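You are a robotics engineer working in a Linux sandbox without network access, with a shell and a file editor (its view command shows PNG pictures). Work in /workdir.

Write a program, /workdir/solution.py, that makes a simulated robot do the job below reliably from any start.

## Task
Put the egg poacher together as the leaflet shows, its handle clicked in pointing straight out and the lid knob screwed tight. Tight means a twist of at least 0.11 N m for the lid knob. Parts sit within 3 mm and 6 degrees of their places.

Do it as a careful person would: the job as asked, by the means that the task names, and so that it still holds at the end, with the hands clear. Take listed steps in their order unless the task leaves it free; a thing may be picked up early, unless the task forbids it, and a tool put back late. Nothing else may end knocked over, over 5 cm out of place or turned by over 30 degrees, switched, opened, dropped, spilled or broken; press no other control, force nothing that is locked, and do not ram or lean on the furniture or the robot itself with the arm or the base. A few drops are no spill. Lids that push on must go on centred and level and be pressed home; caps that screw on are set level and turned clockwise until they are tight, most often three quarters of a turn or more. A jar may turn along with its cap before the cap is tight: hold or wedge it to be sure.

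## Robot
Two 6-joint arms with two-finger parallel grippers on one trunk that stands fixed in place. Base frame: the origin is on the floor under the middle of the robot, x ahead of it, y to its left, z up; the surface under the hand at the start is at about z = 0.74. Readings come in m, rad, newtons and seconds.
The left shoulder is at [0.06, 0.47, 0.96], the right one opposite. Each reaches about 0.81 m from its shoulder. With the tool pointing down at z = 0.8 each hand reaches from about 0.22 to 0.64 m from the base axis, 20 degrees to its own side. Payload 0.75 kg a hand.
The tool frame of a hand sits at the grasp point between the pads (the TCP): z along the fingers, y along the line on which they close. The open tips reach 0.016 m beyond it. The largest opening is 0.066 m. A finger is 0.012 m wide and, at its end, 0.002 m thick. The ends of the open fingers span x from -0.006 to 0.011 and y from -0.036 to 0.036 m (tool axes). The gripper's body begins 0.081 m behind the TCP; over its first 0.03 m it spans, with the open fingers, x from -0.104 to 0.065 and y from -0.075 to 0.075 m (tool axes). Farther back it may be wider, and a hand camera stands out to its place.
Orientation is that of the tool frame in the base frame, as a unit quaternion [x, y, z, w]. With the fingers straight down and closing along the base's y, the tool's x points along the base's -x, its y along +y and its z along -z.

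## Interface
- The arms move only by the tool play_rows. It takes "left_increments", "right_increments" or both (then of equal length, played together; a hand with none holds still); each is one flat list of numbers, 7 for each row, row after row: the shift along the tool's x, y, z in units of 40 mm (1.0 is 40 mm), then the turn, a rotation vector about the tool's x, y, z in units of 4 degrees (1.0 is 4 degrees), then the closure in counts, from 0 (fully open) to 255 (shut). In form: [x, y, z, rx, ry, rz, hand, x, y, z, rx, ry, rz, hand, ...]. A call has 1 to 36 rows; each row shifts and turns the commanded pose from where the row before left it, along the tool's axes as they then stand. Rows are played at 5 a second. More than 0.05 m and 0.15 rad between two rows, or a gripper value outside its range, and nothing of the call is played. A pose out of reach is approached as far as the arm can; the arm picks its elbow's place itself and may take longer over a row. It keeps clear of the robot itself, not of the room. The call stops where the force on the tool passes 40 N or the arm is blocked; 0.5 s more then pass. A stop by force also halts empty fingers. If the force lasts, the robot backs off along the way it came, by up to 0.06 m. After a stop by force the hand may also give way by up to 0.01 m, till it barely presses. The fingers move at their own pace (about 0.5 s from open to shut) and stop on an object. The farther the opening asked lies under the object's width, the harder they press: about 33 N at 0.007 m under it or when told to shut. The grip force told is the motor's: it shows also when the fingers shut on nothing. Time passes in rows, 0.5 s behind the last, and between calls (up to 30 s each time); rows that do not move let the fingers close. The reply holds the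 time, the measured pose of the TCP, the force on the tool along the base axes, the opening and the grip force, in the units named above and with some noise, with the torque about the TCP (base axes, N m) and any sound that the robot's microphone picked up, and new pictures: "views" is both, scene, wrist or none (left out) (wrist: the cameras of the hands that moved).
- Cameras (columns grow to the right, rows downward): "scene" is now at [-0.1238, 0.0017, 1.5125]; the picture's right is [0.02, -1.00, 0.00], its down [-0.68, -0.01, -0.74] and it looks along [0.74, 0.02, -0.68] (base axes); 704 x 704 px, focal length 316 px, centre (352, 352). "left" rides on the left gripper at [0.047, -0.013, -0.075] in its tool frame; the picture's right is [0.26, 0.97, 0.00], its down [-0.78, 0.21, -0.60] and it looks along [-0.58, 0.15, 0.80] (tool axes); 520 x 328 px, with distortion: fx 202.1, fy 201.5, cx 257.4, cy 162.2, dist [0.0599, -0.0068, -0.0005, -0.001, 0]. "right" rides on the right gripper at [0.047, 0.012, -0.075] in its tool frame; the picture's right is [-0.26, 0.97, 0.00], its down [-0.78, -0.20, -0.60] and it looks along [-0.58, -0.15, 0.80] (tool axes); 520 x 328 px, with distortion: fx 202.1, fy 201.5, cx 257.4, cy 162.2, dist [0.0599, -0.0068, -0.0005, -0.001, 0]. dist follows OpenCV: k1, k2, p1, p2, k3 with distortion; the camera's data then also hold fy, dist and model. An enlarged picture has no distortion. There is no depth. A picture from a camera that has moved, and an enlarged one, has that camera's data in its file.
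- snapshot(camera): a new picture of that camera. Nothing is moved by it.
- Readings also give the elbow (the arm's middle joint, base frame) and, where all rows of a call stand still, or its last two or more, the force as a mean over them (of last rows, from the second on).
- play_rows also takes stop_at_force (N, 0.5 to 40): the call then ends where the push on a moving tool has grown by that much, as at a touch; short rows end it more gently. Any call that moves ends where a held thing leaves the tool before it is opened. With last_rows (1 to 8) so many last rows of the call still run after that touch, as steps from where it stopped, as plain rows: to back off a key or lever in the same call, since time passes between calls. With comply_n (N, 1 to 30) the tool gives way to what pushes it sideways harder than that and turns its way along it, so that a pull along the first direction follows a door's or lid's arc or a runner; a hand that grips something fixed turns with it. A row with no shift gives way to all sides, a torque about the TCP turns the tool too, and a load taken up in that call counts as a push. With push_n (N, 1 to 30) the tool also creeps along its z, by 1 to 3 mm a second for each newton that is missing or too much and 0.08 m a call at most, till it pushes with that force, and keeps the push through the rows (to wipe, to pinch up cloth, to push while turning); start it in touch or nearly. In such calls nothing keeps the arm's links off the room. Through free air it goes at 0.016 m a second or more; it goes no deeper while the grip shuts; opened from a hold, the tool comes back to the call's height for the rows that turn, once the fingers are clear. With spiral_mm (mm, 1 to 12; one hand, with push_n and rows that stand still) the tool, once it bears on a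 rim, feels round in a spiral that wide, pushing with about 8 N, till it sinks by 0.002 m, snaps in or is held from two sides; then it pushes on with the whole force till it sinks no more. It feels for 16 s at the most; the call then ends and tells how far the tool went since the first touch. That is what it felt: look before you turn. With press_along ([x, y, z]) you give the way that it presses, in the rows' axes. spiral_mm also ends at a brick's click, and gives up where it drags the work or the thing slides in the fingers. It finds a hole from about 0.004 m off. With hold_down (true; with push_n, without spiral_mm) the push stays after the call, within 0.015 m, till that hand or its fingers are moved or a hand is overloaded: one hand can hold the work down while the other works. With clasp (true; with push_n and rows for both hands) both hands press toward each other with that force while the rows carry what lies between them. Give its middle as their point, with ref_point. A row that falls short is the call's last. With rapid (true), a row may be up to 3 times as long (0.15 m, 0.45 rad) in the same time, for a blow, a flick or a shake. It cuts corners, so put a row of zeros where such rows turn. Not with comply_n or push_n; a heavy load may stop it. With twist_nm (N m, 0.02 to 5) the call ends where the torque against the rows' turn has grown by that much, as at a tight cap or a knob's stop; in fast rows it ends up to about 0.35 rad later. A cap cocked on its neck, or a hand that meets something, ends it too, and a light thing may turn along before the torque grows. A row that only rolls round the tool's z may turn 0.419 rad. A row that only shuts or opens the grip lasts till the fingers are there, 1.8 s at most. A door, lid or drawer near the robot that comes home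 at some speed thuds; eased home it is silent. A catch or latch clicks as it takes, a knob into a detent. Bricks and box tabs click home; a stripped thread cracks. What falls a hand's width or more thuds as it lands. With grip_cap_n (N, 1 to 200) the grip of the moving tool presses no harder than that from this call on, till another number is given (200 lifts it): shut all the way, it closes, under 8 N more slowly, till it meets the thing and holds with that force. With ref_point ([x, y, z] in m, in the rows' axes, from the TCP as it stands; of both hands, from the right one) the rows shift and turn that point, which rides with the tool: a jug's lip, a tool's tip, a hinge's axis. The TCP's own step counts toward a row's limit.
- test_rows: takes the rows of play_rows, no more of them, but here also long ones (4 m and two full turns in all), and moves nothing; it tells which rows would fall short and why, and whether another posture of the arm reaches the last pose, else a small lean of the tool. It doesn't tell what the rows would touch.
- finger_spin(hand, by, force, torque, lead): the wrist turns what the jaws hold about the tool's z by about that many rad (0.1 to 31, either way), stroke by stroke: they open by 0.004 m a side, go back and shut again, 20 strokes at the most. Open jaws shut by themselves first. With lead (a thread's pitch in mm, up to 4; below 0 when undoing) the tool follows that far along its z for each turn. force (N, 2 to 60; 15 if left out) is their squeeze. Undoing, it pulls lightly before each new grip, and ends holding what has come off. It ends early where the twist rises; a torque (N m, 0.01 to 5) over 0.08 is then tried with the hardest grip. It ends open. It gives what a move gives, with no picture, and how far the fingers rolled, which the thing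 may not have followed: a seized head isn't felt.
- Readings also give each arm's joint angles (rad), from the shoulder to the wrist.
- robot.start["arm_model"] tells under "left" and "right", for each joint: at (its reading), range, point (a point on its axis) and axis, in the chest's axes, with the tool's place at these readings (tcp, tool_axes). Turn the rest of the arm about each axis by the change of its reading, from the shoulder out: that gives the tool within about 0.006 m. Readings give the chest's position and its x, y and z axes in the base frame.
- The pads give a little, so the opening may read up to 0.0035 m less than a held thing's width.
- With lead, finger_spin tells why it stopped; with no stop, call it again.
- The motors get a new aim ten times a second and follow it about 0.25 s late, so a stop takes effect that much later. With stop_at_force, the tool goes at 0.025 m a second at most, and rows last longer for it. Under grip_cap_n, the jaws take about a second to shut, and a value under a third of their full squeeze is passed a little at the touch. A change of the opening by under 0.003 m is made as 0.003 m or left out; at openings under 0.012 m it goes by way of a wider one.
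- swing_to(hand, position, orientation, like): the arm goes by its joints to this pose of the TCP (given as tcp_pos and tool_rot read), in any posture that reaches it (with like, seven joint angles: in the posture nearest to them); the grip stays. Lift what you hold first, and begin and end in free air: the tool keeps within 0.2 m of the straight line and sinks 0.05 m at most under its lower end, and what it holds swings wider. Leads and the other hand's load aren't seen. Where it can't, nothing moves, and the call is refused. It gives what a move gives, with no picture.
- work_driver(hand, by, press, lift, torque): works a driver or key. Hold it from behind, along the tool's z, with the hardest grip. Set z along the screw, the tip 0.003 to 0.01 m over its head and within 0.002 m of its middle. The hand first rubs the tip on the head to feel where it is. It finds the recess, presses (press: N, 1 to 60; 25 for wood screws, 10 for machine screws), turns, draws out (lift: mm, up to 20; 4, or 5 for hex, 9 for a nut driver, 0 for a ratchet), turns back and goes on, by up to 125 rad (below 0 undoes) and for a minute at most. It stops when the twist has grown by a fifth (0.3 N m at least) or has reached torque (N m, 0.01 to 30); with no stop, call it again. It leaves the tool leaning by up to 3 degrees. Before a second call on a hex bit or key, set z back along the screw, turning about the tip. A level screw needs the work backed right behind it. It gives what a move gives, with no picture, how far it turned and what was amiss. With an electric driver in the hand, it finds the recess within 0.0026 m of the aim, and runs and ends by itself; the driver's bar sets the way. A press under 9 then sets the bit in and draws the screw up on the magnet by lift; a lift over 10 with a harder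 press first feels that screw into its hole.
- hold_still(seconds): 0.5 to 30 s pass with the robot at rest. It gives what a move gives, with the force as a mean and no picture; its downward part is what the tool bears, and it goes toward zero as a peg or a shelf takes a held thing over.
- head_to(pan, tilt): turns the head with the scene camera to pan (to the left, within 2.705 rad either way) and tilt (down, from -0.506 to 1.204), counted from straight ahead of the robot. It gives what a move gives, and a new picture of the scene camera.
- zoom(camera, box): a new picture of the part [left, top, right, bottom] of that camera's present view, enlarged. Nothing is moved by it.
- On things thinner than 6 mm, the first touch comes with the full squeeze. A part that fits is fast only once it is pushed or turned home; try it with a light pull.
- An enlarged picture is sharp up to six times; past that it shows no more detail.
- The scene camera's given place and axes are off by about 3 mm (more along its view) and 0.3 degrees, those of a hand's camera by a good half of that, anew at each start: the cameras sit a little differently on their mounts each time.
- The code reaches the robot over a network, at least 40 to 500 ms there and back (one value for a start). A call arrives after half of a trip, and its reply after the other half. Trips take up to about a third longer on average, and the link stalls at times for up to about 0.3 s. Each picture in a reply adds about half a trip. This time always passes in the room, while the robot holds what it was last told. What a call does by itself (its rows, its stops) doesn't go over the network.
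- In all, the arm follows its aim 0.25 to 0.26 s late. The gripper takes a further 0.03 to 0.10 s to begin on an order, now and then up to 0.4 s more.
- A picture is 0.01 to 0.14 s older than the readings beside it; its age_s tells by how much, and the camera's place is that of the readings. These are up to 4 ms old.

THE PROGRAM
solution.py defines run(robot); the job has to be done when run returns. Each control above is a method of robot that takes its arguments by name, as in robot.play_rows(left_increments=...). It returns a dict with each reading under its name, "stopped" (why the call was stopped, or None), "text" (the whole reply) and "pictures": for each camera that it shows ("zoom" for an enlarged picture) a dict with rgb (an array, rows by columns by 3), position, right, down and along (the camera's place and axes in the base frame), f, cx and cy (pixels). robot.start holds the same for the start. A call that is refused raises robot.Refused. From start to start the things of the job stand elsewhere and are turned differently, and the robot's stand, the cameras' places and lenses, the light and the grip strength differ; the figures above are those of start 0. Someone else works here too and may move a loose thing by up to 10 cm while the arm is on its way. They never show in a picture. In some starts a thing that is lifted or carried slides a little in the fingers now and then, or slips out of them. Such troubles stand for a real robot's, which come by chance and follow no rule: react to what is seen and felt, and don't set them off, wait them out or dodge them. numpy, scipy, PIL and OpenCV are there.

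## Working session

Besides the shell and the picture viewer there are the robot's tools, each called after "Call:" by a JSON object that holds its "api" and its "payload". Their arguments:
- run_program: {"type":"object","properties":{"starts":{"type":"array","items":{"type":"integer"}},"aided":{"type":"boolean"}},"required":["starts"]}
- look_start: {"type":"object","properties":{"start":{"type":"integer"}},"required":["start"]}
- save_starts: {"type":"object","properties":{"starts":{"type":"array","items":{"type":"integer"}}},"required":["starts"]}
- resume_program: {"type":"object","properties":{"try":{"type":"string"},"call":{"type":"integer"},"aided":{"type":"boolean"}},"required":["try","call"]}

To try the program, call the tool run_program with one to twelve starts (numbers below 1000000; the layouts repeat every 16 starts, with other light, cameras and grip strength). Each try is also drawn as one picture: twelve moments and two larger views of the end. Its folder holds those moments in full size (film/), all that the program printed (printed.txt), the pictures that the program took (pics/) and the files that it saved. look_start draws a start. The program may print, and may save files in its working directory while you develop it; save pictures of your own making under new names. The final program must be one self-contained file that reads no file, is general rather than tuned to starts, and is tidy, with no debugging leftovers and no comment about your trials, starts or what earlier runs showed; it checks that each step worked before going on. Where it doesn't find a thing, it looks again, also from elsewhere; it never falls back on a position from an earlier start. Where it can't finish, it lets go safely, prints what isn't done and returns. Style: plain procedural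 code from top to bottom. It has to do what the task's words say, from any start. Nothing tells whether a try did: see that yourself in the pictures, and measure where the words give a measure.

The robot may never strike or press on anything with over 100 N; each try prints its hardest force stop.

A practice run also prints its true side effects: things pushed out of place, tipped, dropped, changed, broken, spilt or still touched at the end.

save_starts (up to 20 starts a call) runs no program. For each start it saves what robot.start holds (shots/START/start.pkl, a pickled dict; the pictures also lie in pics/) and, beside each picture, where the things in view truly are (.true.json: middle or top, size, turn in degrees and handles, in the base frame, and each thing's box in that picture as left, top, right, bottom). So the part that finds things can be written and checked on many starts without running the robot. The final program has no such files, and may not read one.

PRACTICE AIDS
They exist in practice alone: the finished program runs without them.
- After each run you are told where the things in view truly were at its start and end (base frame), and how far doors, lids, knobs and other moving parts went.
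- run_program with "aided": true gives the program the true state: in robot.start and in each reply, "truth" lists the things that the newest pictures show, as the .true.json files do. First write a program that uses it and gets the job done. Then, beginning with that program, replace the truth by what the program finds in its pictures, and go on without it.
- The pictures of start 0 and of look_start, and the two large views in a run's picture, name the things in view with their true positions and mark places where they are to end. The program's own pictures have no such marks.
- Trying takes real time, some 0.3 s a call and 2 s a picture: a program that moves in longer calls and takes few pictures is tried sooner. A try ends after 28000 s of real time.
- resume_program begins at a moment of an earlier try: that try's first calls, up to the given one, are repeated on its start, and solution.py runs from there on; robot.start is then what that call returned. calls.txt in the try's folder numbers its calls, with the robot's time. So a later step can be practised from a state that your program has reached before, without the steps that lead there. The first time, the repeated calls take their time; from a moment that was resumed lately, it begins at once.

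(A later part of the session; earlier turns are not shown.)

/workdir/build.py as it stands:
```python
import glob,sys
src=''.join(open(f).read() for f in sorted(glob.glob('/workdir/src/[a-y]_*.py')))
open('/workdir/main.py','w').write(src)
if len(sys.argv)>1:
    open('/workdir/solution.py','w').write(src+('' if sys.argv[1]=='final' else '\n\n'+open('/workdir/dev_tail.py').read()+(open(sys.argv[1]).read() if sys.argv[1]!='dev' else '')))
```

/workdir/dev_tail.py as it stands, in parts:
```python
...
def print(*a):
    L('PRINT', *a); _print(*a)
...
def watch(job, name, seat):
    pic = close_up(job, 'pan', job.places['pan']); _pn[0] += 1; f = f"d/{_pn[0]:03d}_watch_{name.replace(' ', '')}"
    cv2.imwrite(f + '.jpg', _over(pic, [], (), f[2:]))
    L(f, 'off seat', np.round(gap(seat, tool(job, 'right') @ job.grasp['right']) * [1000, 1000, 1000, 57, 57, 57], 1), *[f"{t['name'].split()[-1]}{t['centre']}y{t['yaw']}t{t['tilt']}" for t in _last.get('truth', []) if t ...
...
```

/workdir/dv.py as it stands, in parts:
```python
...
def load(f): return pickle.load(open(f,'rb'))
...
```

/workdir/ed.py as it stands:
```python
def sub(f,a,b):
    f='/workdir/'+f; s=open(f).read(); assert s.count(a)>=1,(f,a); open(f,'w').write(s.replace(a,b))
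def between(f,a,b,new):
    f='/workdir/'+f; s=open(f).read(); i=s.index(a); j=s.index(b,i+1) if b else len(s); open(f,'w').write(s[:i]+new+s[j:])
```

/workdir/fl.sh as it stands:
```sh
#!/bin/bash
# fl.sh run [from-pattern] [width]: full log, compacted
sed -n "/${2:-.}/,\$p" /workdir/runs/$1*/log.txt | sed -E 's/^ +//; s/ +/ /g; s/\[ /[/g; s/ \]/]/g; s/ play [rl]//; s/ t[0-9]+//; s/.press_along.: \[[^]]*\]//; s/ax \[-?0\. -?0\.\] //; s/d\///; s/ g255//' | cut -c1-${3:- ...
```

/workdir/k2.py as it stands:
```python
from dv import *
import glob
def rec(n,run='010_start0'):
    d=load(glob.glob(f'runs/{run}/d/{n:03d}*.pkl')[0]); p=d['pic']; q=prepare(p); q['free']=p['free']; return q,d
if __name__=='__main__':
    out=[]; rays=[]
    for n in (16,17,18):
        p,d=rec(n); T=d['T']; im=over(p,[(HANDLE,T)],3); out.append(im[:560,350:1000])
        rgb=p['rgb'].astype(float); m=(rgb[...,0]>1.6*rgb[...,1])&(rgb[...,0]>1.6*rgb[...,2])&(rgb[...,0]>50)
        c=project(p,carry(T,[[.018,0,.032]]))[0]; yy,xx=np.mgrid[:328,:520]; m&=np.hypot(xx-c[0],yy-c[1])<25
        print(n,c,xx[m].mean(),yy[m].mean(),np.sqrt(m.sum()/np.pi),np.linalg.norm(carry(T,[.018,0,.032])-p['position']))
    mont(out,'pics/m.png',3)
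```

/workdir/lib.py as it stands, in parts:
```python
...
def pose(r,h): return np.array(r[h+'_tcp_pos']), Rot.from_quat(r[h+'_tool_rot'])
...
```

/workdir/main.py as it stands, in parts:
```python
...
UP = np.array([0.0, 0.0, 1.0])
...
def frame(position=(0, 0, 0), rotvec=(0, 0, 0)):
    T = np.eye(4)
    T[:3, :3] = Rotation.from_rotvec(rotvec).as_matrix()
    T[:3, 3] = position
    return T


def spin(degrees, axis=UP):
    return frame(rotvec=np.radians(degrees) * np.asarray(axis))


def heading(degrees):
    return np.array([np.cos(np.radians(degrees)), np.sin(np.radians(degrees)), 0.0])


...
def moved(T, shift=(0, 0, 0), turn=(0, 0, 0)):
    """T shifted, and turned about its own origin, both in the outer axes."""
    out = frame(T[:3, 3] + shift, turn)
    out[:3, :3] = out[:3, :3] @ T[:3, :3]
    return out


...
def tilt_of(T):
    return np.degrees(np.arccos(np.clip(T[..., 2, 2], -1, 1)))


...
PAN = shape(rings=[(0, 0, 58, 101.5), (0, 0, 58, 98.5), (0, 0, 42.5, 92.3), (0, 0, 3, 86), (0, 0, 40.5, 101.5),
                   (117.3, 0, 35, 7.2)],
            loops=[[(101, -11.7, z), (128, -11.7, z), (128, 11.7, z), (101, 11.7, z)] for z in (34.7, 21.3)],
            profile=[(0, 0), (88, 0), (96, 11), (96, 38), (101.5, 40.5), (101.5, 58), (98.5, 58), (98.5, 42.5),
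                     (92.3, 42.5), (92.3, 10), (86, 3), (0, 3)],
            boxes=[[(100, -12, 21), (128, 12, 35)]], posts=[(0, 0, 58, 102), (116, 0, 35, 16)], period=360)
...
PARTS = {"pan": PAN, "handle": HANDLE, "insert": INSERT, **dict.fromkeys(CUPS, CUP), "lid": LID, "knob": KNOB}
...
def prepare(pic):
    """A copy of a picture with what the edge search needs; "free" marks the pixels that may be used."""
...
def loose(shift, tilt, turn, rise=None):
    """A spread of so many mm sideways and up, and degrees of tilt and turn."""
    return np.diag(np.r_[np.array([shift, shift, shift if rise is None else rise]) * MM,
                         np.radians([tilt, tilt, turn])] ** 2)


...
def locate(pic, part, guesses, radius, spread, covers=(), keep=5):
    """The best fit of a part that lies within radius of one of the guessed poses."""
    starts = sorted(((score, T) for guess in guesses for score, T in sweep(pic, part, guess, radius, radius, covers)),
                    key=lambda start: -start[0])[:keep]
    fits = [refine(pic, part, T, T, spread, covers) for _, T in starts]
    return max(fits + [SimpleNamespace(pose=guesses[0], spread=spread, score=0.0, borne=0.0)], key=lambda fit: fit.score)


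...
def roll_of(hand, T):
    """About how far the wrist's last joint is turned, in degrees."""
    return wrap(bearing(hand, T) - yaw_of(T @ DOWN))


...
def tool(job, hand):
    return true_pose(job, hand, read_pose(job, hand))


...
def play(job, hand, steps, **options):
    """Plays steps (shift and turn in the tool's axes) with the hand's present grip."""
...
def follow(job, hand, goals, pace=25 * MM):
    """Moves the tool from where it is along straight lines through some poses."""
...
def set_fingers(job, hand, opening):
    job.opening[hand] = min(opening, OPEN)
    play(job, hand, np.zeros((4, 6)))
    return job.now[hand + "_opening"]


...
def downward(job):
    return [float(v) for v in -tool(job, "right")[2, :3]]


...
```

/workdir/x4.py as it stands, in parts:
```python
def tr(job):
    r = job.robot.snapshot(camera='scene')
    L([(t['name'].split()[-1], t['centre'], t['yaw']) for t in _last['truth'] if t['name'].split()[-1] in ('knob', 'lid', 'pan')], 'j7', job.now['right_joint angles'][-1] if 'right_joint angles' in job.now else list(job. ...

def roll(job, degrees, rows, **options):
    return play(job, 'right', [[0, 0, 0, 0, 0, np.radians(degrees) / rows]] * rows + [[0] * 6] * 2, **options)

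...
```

```bash
cd /workdir && ./fl.sh 019 'watch_knob' 330 | sed -E "s/d\[-?0\. -?0\. -?0\.\] //; s/[(',)]//g"
```

```text
007_watch_knob off seat [0.7 0.3 12.2 0. -0.1 0.5] knob[0.527 -0.232 0.883]y-103.0t2 pan[0.525 -0.246 0.781]y-85.0t0
#718 n4 -> [523.8 -227.9 889.3] yaw 0.8 ax [0.4 -2.7] F[-7.6 -3.3 -3.4] M[0.13 -0.27 0.03] op 40.1 {push_n: 6 spiral_mm: 4 } stopped in row 4 right hand: it sank and bears again or is held from two sides; the commanded pose is now the measured one the right tool went since the first touch: [-0.0019 -0.0007
008_watch_knob off seat [-1.4 -0.4 5.8 0. -0.2 0.5] knob[0.525 -0.232 0.876]y-102.0t0 pan[0.525 -0.246 0.781]y-85.0t0
[lid [0.525 -0.232 0.836] -130.0 knob [0.525 -0.232 0.876] -102.0 pan [0.525 -0.246 0.781] -85.0] j7 0.436 26.07733565148422
#721 n36 -> [525.5 -227. 888.7] yaw -92.7 ax [-0.3 -3.3] F[-0.5 1. 5.5] M[0.06 -0.34 0.05] op 40.1 {push_n: 4 twist_nm: 0.15} 
[lid [0.526 -0.232 0.836] -130.0 knob [0.526 -0.232 0.876] 165.0 pan [0.526 -0.246 0.781] -85.0] j7 2.065 119.45297437414251
#723 n4 g39 -> [525.4 -227.1 888.4] yaw -92.8 ax [-0.2 -3.3] F[-2.3 -0.2 1.] M[-0.03 -0.01 0.02] op 56.1 
#724 n14 g39 -> [524.9 -227.7 886.7] yaw 146.9 ax [-0.1 -3.2] F[-4.5 -2.5 0.4] M[0.02 -0.15 -0.02] op 56.1 
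#725 n4 -> [525. -227.6 886.7] yaw 146.9 ax [-0.1 -3.2] F[1.2 1.1 3.8] M[-0.03 0.21 0.] op 40.3 
[lid [0.526 -0.232 0.836] -130.0 knob [0.526 -0.232 0.876] 165.0 pan [0.526 -0.246 0.781] -85.0] j7 -2.115 -120.12306103926997
#727 n36 -> [525.6 -227.1 885.] yaw -92.6 ax [-0.3 -3.3] F[-3. -1.6 6.3] M[-0.13 -0.25 0.03] op 40.3 {push_n: 4 twist_nm: 0.15} 
[lid [0.526 -0.232 0.836] -130.0 knob [0.526 -0.232 0.875] -76.0 pan [0.526 -0.246 0.781] -86.0] j7 2.063 119.33150782168332
#729 n4 g39 -> [525.8 -227.3 882.7] yaw -92.8 ax [-0.2 -3.2] F[-1.9 -0.7 1.1] M[-0.11 0.1 0.02] op 56.3 
#730 n14 g39 -> [525. -227.8 880.9] yaw 146.8 ax [-0.1 -3.1] F[-5.7 -3.6 -0.5] M[0.06 -0.16 0.] op 56.3 
#731 n4 -> [525.1 -227.7 880.8] yaw 146.8 ax [-0.1 -3.1] F[1. 1.9 3.1] M[-0.01 0.14 -0.01] op 39.4 
[lid [0.526 -0.232 0.836] -130.0 knob [0.526 -0.232 0.875] -76.0 pan [0.526 -0.246 0.781] -86.0] j7 -2.114 -120.0310076913068
#733 n36 -> [525.8 -227.3 878.8] yaw -92.7 ax [-0.4 -3.4] F[-2.9 -1.5 4.5] M[0.06 -0.5 0.] op 39.0 {push_n: 4 twist_nm: 0.15} 
[lid [0.527 -0.231 0.836] -130.0 knob [0.527 -0.231 0.875] 46.0 pan [0.526 -0.245 0.781] -86.0] j7 2.063 119.32684953477724
#735 n4 g39 -> [525. -227.5 877.6] yaw -93.3 ax [-0.3 -3.1] F[-5.1 -2.3 0.3] M[0.11 -0.12 -0.02] op 56.0 
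#736 n14 g39 -> [524.4 -227.6 875.8] yaw 146.5 ax [0.1 -3.] F[-4.9 -2.4 0.5] M[0.1 0.01 0.] op 56.0 
#737 n4 -> [524.5 -227.5 875.8] yaw 146.5 ax [0.1 -3.] F[-2.2 -0.5 1.4] M[0.09 0. -0.04] op 37.3 
[lid [0.526 -0.232 0.836] -130.0 knob [0.526 -0.232 0.875] 46.0 pan [0.526 -0.245 0.781] -86.0] j7 -2.108 -119.7547136743701
#739 n36 -> [525.8 -226.9 873.7] yaw -92.8 ax [-0.3 -3.3] F[1.6 -0.4 5.6] M[-0.03 -0.3 0.03] op 36.9 {push_n: 4 twist_nm: 0.15} 
[lid [0.527 -0.231 0.836] -131.0 knob [0.527 -0.231 0.874] 166.0 pan [0.527 -0.245 0.781] -86.0] j7 2.066 119.5147815946732
#741 n4 g39 -> [525.7 -226.9 873.4] yaw -93.0 ax [-0.2 -3.2] F[-0.1 -0.4 0.9] M[-0.07 0.06 0.06] op 55.8 
#742 n14 g39 -> [525. -227.3 872.9] yaw 146.8 ax [-0.1 -3.2] F[-2.4 -1.8 1.6] M[-0.06 0.11 -0.02] op 55.8 
#743 n4 -> [525.5 -227. 872.8] yaw 146.8 ax [-0.2 -3.2] F[2.2 0.7 7.1] M[-0.08 0.26 0.03] op 37.2 
[lid [0.526 -0.232 0.836] -131.0 knob [0.526 -0.232 0.874] 166.0 pan [0.527 -0.245 0.781] -86.0] j7 -2.115 -120.0387500338126
#745 n36 -> [526.3 -226.5 870.7] yaw -92.5 ax [-0.6 -3.2] F[-4.3 -2.4 5.4] M[-0.08 -0.23 0.04] op 36.7 {push_n: 4 twist_nm: 0.15} 
[lid [0.527 -0.231 0.836] -131.0 knob [0.527 -0.231 0.873] -73.0 pan [0.527 -0.245 0.781] -86.0] j7 2.061 119.2492303277212
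#747 n4 g39 -> [526.3 -226.5 867.8] yaw -92.8 ax [-0.6 -3.4] F[0.7 0.8 2.4] M[-0.14 0.13 0.] op 55.7 
#748 n14 g39 -> [524.9 -226.6 865.1] yaw 146.5 ax [-0.1 -3.2] F[0.8 -0.4 1.4] M[0.03 0.07 -0.01] op 55.7 
#749 n4 -> [525. -226.5 865.] yaw 146.6 ax [-0.2 -3.2] F[2.5 2.4 5.2] M[-0.03 0.19 -0.01] op 35.0 
[lid [0.527 -0.232 0.836] -131.0 knob [0.527 -0.232 0.873] -73.0 pan [0.527 -0.245 0.781] -86.0] j7 -2.114 -119.90524424634873
#751 n36 -> [526.3 -226.8 862.5] yaw -93.2 ax [-0.4 -3.2] F[-5.9 -3.2 7.] M[0.11 -0.4 0.03] op 34.5 {push_n: 4 twist_nm: 0.15} 
[lid [0.527 -0.231 0.836] -131.0 knob [0.528 -0.231 0.873] 47.0 pan [0.527 -0.245 0.781] -86.0] j7 2.07 119.79681060880529
#753 n4 g39 -> [526.3 -226.8 861.] yaw -93.2 ax [-0.4 -3.2] F[-0.9 -0.1 1.7] M[-0.11 0.14 -0.03] op 55.5 
#754 n14 g39 -> [525.6 -226.4 859.5] yaw 146.8 ax [-0.2 -3.2] F[-1.3 -1.1 0.4] M[-0.01 -0.11 0.] op 55.5 
#755 n4 -> [525.3 -225.9 859.6] yaw 146.8 ax [-0.4 -3.2] F[-4.6 -3.2 2.3] M[-0.02 -0.23 -0.04] op 33.8 
[lid [0.528 -0.232 0.836] -130.0 knob [0.528 -0.232 0.873] 48.0 pan [0.53 -0.244 0.781] -85.0] j7 -2.115 -120.01147549331777
#757 n36 -> [526. -224.2 859.7] yaw 130.6 ax [-0.6 -3.5] F[-3.1 -1.3 -1.9] M[0.3 -0.29 -0.04] op 33.8 {push_n: 4 twist_nm: 0.15} stopped in row 3 right hand: the torque grew by the amount asked; the commanded pose is now the measured one stopped in row 3 right hand: the torque grew by the amount asked; the c
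[lid [0.528 -0.23 0.836] -136.0 knob [0.528 -0.23 0.873] 32.0 pan [0.53 -0.244 0.781] -85.0] j7 -1.829 -103.74151940546896
009_watch_knob off seat [0.8 3.7 -23.8 1.1 -1.7 129.8] knob[0.528 -0.23 0.873]y32.0t0 pan[0.53 -0.244 0.781]y-85.0t0
#760 hold r n1 g0 -> [526.1 -224.2 859.8] yaw 130.7 ax [-0.6 -3.5] F[-2.6 -1.6 -2.2] M[0.27 -0.29 -0.09] op 33.8 {seconds: 1} 
#761 n4 -> [526.5 -223.9 859.7] yaw 129.8 ax [-0.7 -3.6] F[3.8 3. 2.8] M[-0.13 0.07 0.07] op 33.8 
[lid [0.529 -0.23 0.836] -136.0 knob [0.529 -0.23 0.873] 31.0 pan [0.53 -0.244 0.781] -85.0] j7 -1.817 -102.99086255439846
#763 n4 -> [526.6 -223.8 859.8] yaw 127.6 ax [-0.7 -3.6] F[4.2 1.7 3.4] M[-0.14 0.14 0.12] op 33.8 
[lid [0.529 -0.23 0.836] -137.0 knob [0.529 -0.23 0.873] 29.0 pan [0.53 -0.244 0.781] -85.0] j7 -1.78 -100.81700904112739
#765 n4 -> [526.5 -223.7 859.9] yaw 125.4 ax [-0.8 -3.6] F[-1.2 -0.6 0.6] M[0.3 -0.13 0.07] op 33.8 
[lid [0.529 -0.23 0.836] -138.0 knob [0.529 -0.23 0.873] 27.0 pan [0.53 -0.244 0.781] -85.0] j7 -1.74 -98.58301805552047
#767 n4 -> [528.4 -224.8 862.6] yaw 124.8 ax [-1.2 -3.5] F[2.1 0.2 -0.6] M[-0.05 0.1 -0.02] op 33.8 stopped in row 3 right hand: the force on the tool passed its limit at 40 N the readings are from after the stop; the commanded pose is now the measured one stops so far: 1 the hardest at 40 N | stopped in row 3 
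[lid [0.53 -0.23 0.838] -130.0 knob [0.53 -0.231 0.875] 27.0 pan [0.531 -0.242 0.781] -86.0] j7 -1.731 -98.07650867226414
#769 n4 -> [528.1 -224.4 861.7] yaw 123.7 ax [-1.3 -3.6] F[-3.6 -1.3 -1.9] M[-0.03 -0.37 0.03] op 33.8 stops so far: 1 the hardest at 40 N
[lid [0.53 -0.23 0.838] -131.0 knob [0.53 -0.23 0.874] 26.0 pan [0.531 -0.242 0.781] -86.0] j7 -1.712 -96.97099311643706
#771 n4 g39 -> [527.9 -224.3 861.5] yaw 123.2 ax [-1.1 -3.6] F[-0.2 -0.3 -0.1] M[0.07 -0.06 0.01] op 55.8 stops so far: 1 the hardest at 40 N
[lid [0.529 -0.23 0.836] -131.0 knob [0.529 -0.23 0.873] 26.0 pan [0.531 -0.242 0.781] -86.0] j7 -1.702 -96.43963002863238
#773 n7 d[1.3 0.8 60.] g39 -> [525.9 -225.1 907.3] yaw 123.4 ax [0.2 -2.8] F[2.8 1.7 -3.6] M[0.03 -0.18 0.01] op 55.8 stops so far: 1 the hardest at 40 N
010_watch_knob off seat [0.4 2.5 23.8 1.4 -0.4 122.3] knob[0.529 -0.23 0.873]y26.0t0 pan[0.531 -0.242 0.781]y-86.0t0
END real 749s
```

```bash
cd /workdir && python3 - <<'E'
from ed import *
between('x4.py',"    for k in range(9):","    job.held","""    for k in range(9):
        stopped = roll(job, first if k == 0 else 240, 34, twist_nm=0.08); tr(job)
        if stopped: break
        set_fingers(job, 'right', 0.056); roll(job, -240, 12); set_fingers(job, 'right', 0.0)
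    watch(job, 'knob', seat)
    for k in range(3):
        roll(job, 3, 3); tr(job)
    set_fingers(job, 'right', 0.056); roll(job, -30 * round(roll_of('right', tool(job, 'right')) / 30), 12); set_fingers(job, 'right', 0.0); tr(job)
    play(job, 'right', np.zeros((8, 6)), push_n=10, press_along=downward(job)); tr(job)
    roll(job, 30, 30, push_n=10, twist_nm=0.17); tr(job)
    for k in range(5):
        roll(job, 3, 3); tr(job)
    follow(job, 'right', [moved(tool(job, 'right'), 0.005 * UP)])
    set_fingers(job, 'right', 0.056); tr(job)
""")
E
python3 build.py x4.py
```

```text
(no output)
```

Call:
{"api": "resume_program", "payload": {"try": "015_start0", "call": 680, "aided": true}}

```text
start 0: the program ran to its end; ended at 1399 s after 103 calls; force stops 0; side effects: none; picture: runs/020_start0/film.png
truly, at the start (base frame, m): poacher insert middle [0.562, 0.318, 0.766], turned -122.0 degrees; poaching cup middle [0.426, 0.056, 0.774], turned 170.0 degrees; poaching cup middle [0.325, 0.166, 0.762], turned 41.0 degrees; poaching cup middle [0.33, -0.002, 0.762], turned 60.0 degrees; poaching cup middle [0.403, -0.134, 0.774], turned -114.0 degrees; glass poacher lid middle [0.683, -0.492, 0.782], turned -144.0 degrees; lid knob middle [0.373, -0.246, 0.757], turned -115.0 degrees; pan handle middle [0.425, -0.388, 0.775], turned -90.0 degrees; beech pastry board middle [0.55, -0.12, 0.756], turned -90.0 degrees; poacher pan middle [0.59, -0.088, 0.781], turned -90.0 degrees
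truly, at the end (base frame, m): poacher insert middle [0.526, -0.231, 0.808], turned -175.0 degrees; poaching cup middle [0.487, -0.197, 0.795], turned 142.0 degrees; poaching cup middle [0.56, -0.191, 0.795], turned 47.0 degrees; poaching cup middle [0.566, -0.264, 0.795], turned -39.0 degrees; poaching cup middle [0.493, -0.27, 0.795], turned -131.0 degrees; glass poacher lid middle [0.525, -0.232, 0.836], turned -165.0 degrees; lid knob middle [0.525, -0.232, 0.872], turned -131.0 degrees; pan handle middle [0.539, -0.416, 0.791], turned -86.0 degrees; poacher pan middle [0.526, -0.245, 0.781], turned -86.0 degrees; beech pastry board middle [0.551, -0.12, 0.756], turned -90.0 degrees; leaflet middle [0.823, -0.112, 0.873], turned -91.0 degrees
```

```bash
cd /workdir && ./fl.sh 020 'watch_knob' 230 | sed -E "s/d\[-?0\. -?0\. -?0\.\] //; s/[(',)]//g; s/ j7.*//" | grep -v 'n4 g39\|n14 g39'
```

```text
007_watch_knob off seat [-0.2 0.8 11.3 0.1 0.1 0.1] knob[0.526 -0.231 0.882]y-103.0t2 pan[0.525 -0.246 0.781]y-85.0t0
#719 n4 -> [524.4 -227.8 889.2] yaw 0.6 ax [0.2 -2.4] F[1.6 1. 3.1] M[-0.39 -0.14 0.] op 40.1 {push_n: 6 spiral_mm: 4 } stopped in row 4 right hand: it sank and bears again or is held from two sides; the comma
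008_watch_knob off seat [-1. -0.4 5.4 -0.2 -0.1 0.] knob[0.525 -0.232 0.876]y-103.0t0 pan[0.525 -0.246 0.781]y-85.0t0
[lid [0.525 -0.232 0.836] -130.0 knob [0.525 -0.232 0.876] -103.0 pan [0.525 -0.246 0.781] -85.0]
#722 n36 -> [526. -226.9 890.7] yaw -92.4 ax [-0.3 -2.7] F[3.2 1.6 1.] M[0.13 -0.29 0.02] op 40.1 {twist_nm: 0.08} 
[lid [0.526 -0.232 0.837] -130.0 knob [0.526 -0.232 0.877] 165.0 pan [0.526 -0.246 0.781] -85.0]
#726 n4 -> [525.1 -227.4 889.7] yaw 147.0 ax [-0.1 -2.6] F[-0.5 -1. 0.5] M[0.16 -0.14 0.01] op 40.3 
#727 n36 -> [526. -227.3 890.5] yaw -92.7 ax [-0.3 -2.8] F[-2.4 -2.4 -0.4] M[0.18 -0.6 0.02] op 40.1 {twist_nm: 0.08} 
[lid [0.526 -0.232 0.838] -134.0 knob [0.527 -0.232 0.877] -76.0 pan [0.526 -0.246 0.781] -85.0]
#731 n4 -> [524.9 -227.6 890.1] yaw 147.1 ax [0. -2.8] F[-0.8 -1.7 -0.5] M[0.19 -0.12 -0.04] op 40.5 
#732 n36 -> [526. -227. 891.4] yaw -92.5 ax [-0.4 -2.9] F[-0.9 -1.3 2.] M[0.19 -0.54 0.02] op 40.4 {twist_nm: 0.08} 
[lid [0.526 -0.232 0.838] -134.0 knob [0.527 -0.231 0.877] 45.0 pan [0.526 -0.246 0.781] -85.0]
#736 n4 -> [525.5 -227.8 890.8] yaw 146.9 ax [-0.3 -2.7] F[4. 2.2 2.9] M[0.05 0.17 0.] op 40.0 
#737 n36 -> [526.2 -226.1 891.9] yaw -92.4 ax [-0.5 -2.9] F[-1.3 -0.2 -0.3] M[0.15 -0.63 0.] op 40.0 {twist_nm: 0.08} 
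[lid [0.526 -0.232 0.838] -135.0 knob [0.527 -0.231 0.876] 166.0 pan [0.526 -0.246 0.781] -86.0]
#741 n4 -> [524.7 -227.3 891.] yaw 146.9 ax [-0.2 -2.6] F[0.3 0.5 0.2] M[0.04 0.07 -0.02] op 40.4 
#742 n36 -> [526.2 -227.5 892.1] yaw -92.5 ax [-0.6 -2.9] F[-1.1 -0.5 1.3] M[0.05 -0.6 0.02] op 40.4 {twist_nm: 0.08} 
[lid [0.526 -0.232 0.838] -135.0 knob [0.527 -0.232 0.875] -73.0 pan [0.526 -0.246 0.781] -86.0]
#746 n4 -> [524.8 -228. 890.2] yaw 146.9 ax [-0.2 -2.7] F[-0.6 -0.5 -0.5] M[0.15 -0.07 0.02] op 40.4 
#747 n36 -> [526.2 -226.8 891.5] yaw -92.5 ax [-0.5 -2.7] F[3. 1.8 3.9] M[0.12 -0.49 0.06] op 40.3 {twist_nm: 0.08} 
[lid [0.526 -0.231 0.838] -136.0 knob [0.527 -0.231 0.875] 48.0 pan [0.526 -0.246 0.781] -86.0]
#751 n4 -> [525.1 -227.5 891.] yaw 146.8 ax [-0.2 -2.7] F[-0.4 -0.9 0.] M[0.04 0.04 -0.03] op 40.0 
#752 n36 -> [524. -226.2 891.7] yaw -3.4 ax [0. -2.8] F[-5.6 -2.8 -3.9] M[0.27 -0.24 -0.09] op 40.1 {twist_nm: 0.08} stopped in row 22 right hand: the torque grew by the amount asked; the commanded pose is now the 
[lid [0.525 -0.231 0.837] -146.0 knob [0.525 -0.231 0.873] -103.0 pan [0.526 -0.246 0.781] -86.0]
009_watch_knob off seat [-1.3 1.4 7.9 0.1 -0.4 -4.] knob[0.525 -0.231 0.873]y-103.0t1 pan[0.526 -0.246 0.781]y-86.0t0
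#755 n5 -> [523.9 -226.1 891.8] yaw -5.2 ax [0.2 -2.8] F[-5.1 -2.3 -1.1] M[0.43 -0.31 0.09] op 40.1 
[lid [0.524 -0.231 0.837] -148.0 knob [0.525 -0.231 0.873] -105.0 pan [0.526 -0.246 0.781] -86.0]
#757 n5 -> [524.7 -226.1 891.7] yaw -8.4 ax [0. -2.9] F[-1.7 -1.3 -0.5] M[0.41 -0.18 0.11] op 40.1 
[lid [0.525 -0.231 0.837] -150.0 knob [0.525 -0.231 0.873] -108.0 pan [0.526 -0.246 0.781] -86.0]
#759 n5 -> [524.6 -226.1 891.7] yaw -11.1 ax [-0. -2.9] F[-5.6 -3.6 -1.2] M[0.4 -0.22 0.14] op 40.1 
[lid [0.525 -0.231 0.837] -151.0 knob [0.525 -0.231 0.874] -111.0 pan [0.526 -0.246 0.781] -86.0]
#763 n4 -> [523.6 -227.6 890.8] yaw 17.7 ax [0.2 -2.5] F[-7. -4.1 -0.4] M[0.17 -0.21 -0.03] op 40.3 
[lid [0.525 -0.232 0.836] -151.0 knob [0.525 -0.232 0.872] -111.0 pan [0.526 -0.246 0.781] -86.0]
#765 n8 -> [525.1 -227.2 890.3] yaw 17.6 ax [-0.6 -2.9] F[-1.7 -0.7 10.5] M[-0.2 0.28 0.01] op 40.3 {push_n: 10 } 
[lid [0.526 -0.231 0.836] -151.0 knob [0.526 -0.231 0.872] -111.0 pan [0.526 -0.245 0.781] -86.0]
#767 n32 -> [524.8 -227.2 890.6] yaw 10.9 ax [-0.5 -2.8] F[-5.7 -2.7 0.1] M[0.18 -0.3 -0.02] op 40.3 {push_n: 10 twist_nm: 0.17} stopped in row 9 right hand: the torque grew by the amount asked; the commanded po
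[lid [0.526 -0.231 0.836] -151.0 knob [0.526 -0.231 0.872] -117.0 pan [0.526 -0.245 0.781] -86.0]
#769 n5 -> [525.1 -227.2 890.5] yaw 9.6 ax [-0.6 -2.9] F[1.1 0.9 1.] M[-0.05 -0.03 0.21] op 40.3 
[lid [0.526 -0.231 0.836] -151.0 knob [0.526 -0.231 0.872] -118.0 pan [0.526 -0.245 0.781] -86.0]
#771 n5 -> [525.1 -227.3 890.6] yaw 6.2 ax [-0.5 -3.] F[2. -0.5 0.9] M[-0.3 -0.03 0.1] op 40.3 
[lid [0.526 -0.231 0.836] -155.0 knob [0.526 -0.231 0.872] -122.0 pan [0.526 -0.245 0.781] -86.0]
#773 n5 -> [525.3 -227.2 890.5] yaw 3.3 ax [-0.6 -2.9] F[2.7 1.8 2.1] M[-0.23 0.15 0.12] op 40.3 
[lid [0.526 -0.231 0.836] -157.0 knob [0.526 -0.231 0.872] -125.0 pan [0.526 -0.245 0.781] -86.0]
#775 n5 -> [525.3 -227.1 890.6] yaw -0.2 ax [-0.7 -3.] F[-4.3 -1.5 0.6] M[0.17 -0.16 0.06] op 40.3 
[lid [0.526 -0.231 0.836] -161.0 knob [0.526 -0.231 0.872] -128.0 pan [0.526 -0.245 0.781] -86.0]
#777 n5 -> [525.2 -227. 890.5] yaw -3.2 ax [-0.7 -3.] F[-4.3 -2.4 0.4] M[0.21 -0.16 0.09] op 40.3 
[lid [0.526 -0.231 0.836] -164.0 knob [0.526 -0.231 0.872] -131.0 pan [0.526 -0.245 0.781] -86.0]
#779 n2 d[0. 0. 5.] -> [524.2 -227.7 891.1] yaw -3.7 ax [-0.3 -2.6] F[-0.5 0.7 -2.5] M[0.02 -0.04 0.02] op 40.3 
[lid [0.525 -0.232 0.836] -165.0 knob [0.525 -0.232 0.872] -131.0 pan [0.526 -0.245 0.781] -86.0]
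#782 n8 d[1.2 0.5 60.] g39 -> [523.4 -227.6 943.4] yaw -3.6 ax [0.8 -2.2] F[1.1 -0.3 -3.3] M[0.03 -0.19 0.] op 56.3 
010_watch_knob off seat [-2.2 -0.3 59.6 -0.5 0.4 -4.5] knob[0.525 -0.232 0.872]y-131.0t0 pan[0.526 -0.245 0.781]y-86.0t0
END real 650s
```

```bash
cd /workdir; grep -h "watch\|OFFSET\|STATE" runs/015_start0/log.txt runs/014_start0/log.txt | sed -E 's/ +/ /g' | cut -c1-150; ls runs/015_start0/pics | head -70 | tr '\n' ' '; cat runs/015_start0/pics/$(ls runs/015_start0/pics | grep json | tail -1) | head -c 600
```

```text
 STATE 461 real 613s
OFFSET (0, 0)
d/008_watch_lid off seat [ 0.6 1.3 11.5 0.5 -0.2 0.3] lid[0.526, -0.23, 0.84]y-130.0t3 pan[0.523, -0.245, 0.781]y-89.0t0
d/011_watch_lid off seat [ 2.9 3.8 10.6 2.3 -1.9 -0.1] lid[0.527, -0.228, 0.84]y-130.0t5 pan[0.522, -0.246, 0.781]y-90.0t0
OFFSET (3.5, 0)
d/015_watch_lid off seat [ 4.7 0.8 12.9 0.2 -0.1 0.2] lid[0.53, -0.231, 0.842]y-129.0t1 pan[0.521, -0.248, 0.781]y-90.0t0
d/018_watch_lid off seat [12.5 5.2 10.6 0.8 -5. -0.7] lid[0.535, -0.227, 0.84]y-130.0t6 pan[0.527, -0.242, 0.781]y-91.0t0
OFFSET (0, 3.5)
d/021_watch_lid off seat [ 1.8 3.4 5.9 0.4 -0.3 0. ] lid[0.526, -0.229, 0.836]y-129.0t0 pan[0.527, -0.242, 0.781]y-91.0t0
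d/024_watch_lid off seat [-0.1 1.7 6. -0.1 0.4 2.7] lid[0.524, -0.229, 0.836]y-128.0t0 pan[0.526, -0.241, 0.781]y-87.0t0
OFFSET (-3.5, 0)
d/027_watch_lid off seat [-2.4 0.9 12. 0.5 -0. -0.3] lid[0.522, -0.231, 0.842]y-131.0t1 pan[0.519, -0.254, 0.781]y-86.0t0
d/030_watch_lid off seat [-7.5 -3.5 5.8 -0.2 0.1 1.5] lid[0.517, -0.235, 0.836]y-129.0t0 pan[0.519, -0.247, 0.781]y-84.0t0
OFFSET (0, -3.5)
d/032_watch_lid off seat [ 1.2 -3.1 13.4 0.2 -0.5 0. ] lid[0.526, -0.234, 0.843]y-130.0t1 pan[0.519, -0.247, 0.781]y-84.0t0
d/035_watch_lid off seat [ 9.3 0.2 10.1 0.8 -3.8 2.1] lid[0.531, -0.231, 0.841]y-128.0t4 pan[0.525, -0.246, 0.781]y-85.0t0
d/037_watch_lid off seat [ 0.5 -0.7 6.2 0.2 0. 0.2] lid[0.525, -0.232, 0.837]y-130.0t0 pan[0.525, -0.246, 0.781]y-85.0t0
 STATE 680 real 1579s
 STATE 162 real 184s
OFFSET (0, 0)
d/008_watch_insert off seat [ 1.2 1.6 -0.5 0.7 -0.1 0.4] insert[0.523, -0.231, 0.808]y-178.0t0 pan[0.523, -0.245, 0.781]y-89.0t0
OFFSET (3.5, 0)
d/010_watch_insert off seat [ 3.4 2.1 12.7 0.2 -0. 0. ] insert[0.525, -0.23, 0.822]y-179.0t4 pan[0.522, -0.246, 0.781]y-88.0t0
d/013_watch_insert off seat [ 2.8 -0.4 -0.8 -0.2 0.1 0.6] insert[0.524, -0.233, 0.808]y-178.0t0 pan[0.523, -0.245, 0.781]y-88.0t0
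OFFSET (0, 3.5)
d/015_watch_insert off seat [ 2.3 1.8 -0.2 0.4 0.4 0.5] insert[0.524, -0.231, 0.809]y-177.0t0 pan[0.523, -0.245, 0.781]y-88.0t0
OFFSET (-3.5, 0)
d/017_watch_insert off seat [-2. 1. -1.5 0.2 -0.1 0.5] insert[0.519, -0.232, 0.808]y-178.0t0 pan[0.521, -0.246, 0.781]y-88.0t0
OFFSET (0, -3.5)
d/019_watch_insert off seat [ 2.1 -2.1 14.1 0.5 -0.3 -0. ] insert[0.524, -0.236, 0.824]y-178.0t0 pan[0.518, -0.246, 0.781]y-87.0t0
d/022_watch_insert off seat [-4.4 -5.1 -2.3 0.2 0.4 3.2] insert[0.517, -0.238, 0.808]y-175.0t0 pan[0.516, -0.251, 0.781]y-87.0t0
519_zoom.json 519_zoom.png 522_right.json 522_right.png 524_right.json 524_right.png 526_right.json 526_right.png 528_zoom.json 528_zoom.png 542_right.json 542_right.png 544_right.json 544_right.png 560_right.json 560_right.png 574_zoom.json 574_zoom.png 575_right.json 575_right.png 578_right.json 578_right.png 579_zoom.json 579_zoom.png 582_right.json 582_right.png 597_right.json 597_right.png 613_right.json 613_right.png 626_zoom.json 626_zoom.png 627_right.json 627_right.png 629_right.json 629_right.png 630_zoom.json 630_zoom.png 633_right.json 633_right.png 647_right.json 647_right.png 663_zoom.json 663_zoom.png 664_right.json 664_right.png 667_right.json 667_right.png 668_zoom.json 668_zoom.png 671_right.json 671_right.png 686_right.json 686_right.png 700_zoom.json 700_zoom.png 701_right.json 701_right.png 704_right.json 704_right.png 705_zoom.json 705_zoom.png 708_right.json 708_right.png 721_zoom.json 721_zoom.png 722_right.json 722_right.png 724_right.json 724_right.png {"position": [-0.1297, -0.0077, 1.5031], "right": [-0.0983, -0.9952, 0.0], "down": [-0.7537, 0.0744, -0.653], "along": [0.6499, -0.0642, -0.7573], "f": 528.1, "cx": 286.5, "cy": 340.4, "age_s": 0.025}
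```

```bash
cd /workdir && cat > t11.py <<'E'
from k2 import *
import json,re,glob
from PIL import Image
def zp(run,n):
    d=json.load(open(f'runs/{run}/pics/{n}_zoom.json')); d['rgb']=np.array(Image.open(f'runs/{run}/pics/{n}_zoom.png').convert('RGB')); return prepare(d)
for run,name,z0 in (('015_start0','lid',.803),('014_start0','insert',.7945)):
    W=[l for l in open(f'runs/{run}/log.txt') if '_watch_' in l]
    Z=sorted(int(f.split('/')[-1][:3]) for f in glob.glob(f'runs/{run}/pics/*_zoom.json') if json.load(open(f))['f']>1500)
    print(len(W),Z)
    for l,n in zip(W,Z[-len(W):]):
        p=zp(run,n); (c,y,t),(pc,py,_)=[(np.array(eval(a)),float(b),float(c)) for a,b,c in re.findall(r'[a-z](\[[^]]*\])y([-0-9.]+)t([0-9]+)',l)]
        pc=pc-.0133*heading(py); pan=frame([*pc[:2],.752])@spin(py); h=c[2]-(.836 if name=='lid' else .808)
        T0=frame([*pc[:2],z0+h])@spin(y)
        f=locate(p,PAN,[pan],.01,loose(5,.05,2,.3),[(PARTS[name],T0)]); T=f.pose@frame([0,0,z0-.752+h])@spin(y-py)
        g=locate(p,PARTS[name],[T],.008,loose(4,2,1,.3),[(PAN,f.pose)])
        print(n,name,f'h{h*1000:.0f} t{t:.0f} pan {f.score:.2f}',np.round((f.pose[:2,3]-pc[:2])*1000,1),f'part {g.score:.2f} true',np.round((c-pc)[:2]*1000,1),'seen',np.round((g.pose-f.pose)[:2,3]*1000,1),f'tilt {tilt_of(g.pose):.1f}')
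E
python3 t11.py
```

```text
11 [574, 579, 626, 630, 663, 668, 700, 705, 721, 725, 741]
574 lid h4 t3 pan 0.58 [-6.3  7.9] part 0.56 true [3.2 1.7] seen [3.5 2.1] tilt 1.3
579 lid h4 t5 pan 0.65 [-5.9  8.7] part 0.49 true [5.  4.7] seen [2.6 5.5] tilt 1.6
626 lid h6 t1 pan 0.60 [-6.6  7.7] part 0.70 true [9.  3.7] seen [10.   4.7] tilt 1.1
630 lid h4 t6 pan 0.69 [-6.1  8.3] part 0.49 true [7.8 1.7] seen [4.4 2.4] tilt 1.0
663 lid h0 t0 pan 0.52 [-6.7  8.4] part 0.69 true [-1.2 -0.3] seen [-0.4 -0.1] tilt 0.2
668 lid h0 t0 pan 0.45 [-6.6  8. ] part 0.66 true [-1.3 -1.3] seen [-0.1 -0.9] tilt 0.2
700 lid h6 t1 pan 0.63 [-6.3  8.8] part 0.71 true [3.9 9.7] seen [4.9 9.6] tilt 1.1
705 lid h0 t0 pan 0.44 [-6.4  8.9] part 0.67 true [-0.6 -1.2] seen [-0.4 -1.4] tilt 0.2
721 lid h7 t1 pan 0.68 [-6.2  8.7] part 0.71 true [ 8.4 -0.2] seen [ 9.1 -0.7] tilt 1.2
725 lid h5 t4 pan 0.49 [10.7  2.3] part 0.46 true [7.2 1.8] seen [-8.6  8.1] tilt 0.5
741 lid h1 t0 pan 0.48 [-6.3  8. ] part 0.67 true [1.2 0.8] seen [1.  1.3] tilt 0.6
7 [202, 251, 271, 276, 301, 327, 347, 352]
251 insert h0 t0 pan 0.63 [-6.7  8.1] part 0.69 true [0.2 0.7] seen [-0.2  1.6] tilt 0.3
271 insert h14 t4 pan 0.60 [-5.9  8.7] part 0.72 true [3.5 2.7] seen [2.8 2.8] tilt 3.5
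276 insert h0 t0 pan 0.63 [-6.   8.2] part 0.68 true [ 1.5 -1.3] seen [ 0.8 -0.4] tilt 0.4
301 insert h1 t0 pan 0.64 [-6.   8.2] part 0.69 true [1.5 0.7] seen [0.1 1.4] tilt 0.8
327 insert h0 t0 pan 0.63 [-6.3  8.9] part 0.72 true [-1.5  0.7] seen [-1.5  0.2] tilt 0.4
347 insert h16 t0 pan 0.67 [-6.  8.] part 0.72 true [ 6.7 -3.3] seen [ 5.7 -2.4] tilt 0.2
352 insert h0 t0 pan 0.63 [-5.8  8.4] part 0.75 true [ 1.7 -0.3] seen [ 0.8 -0.1] tilt 0.4
```

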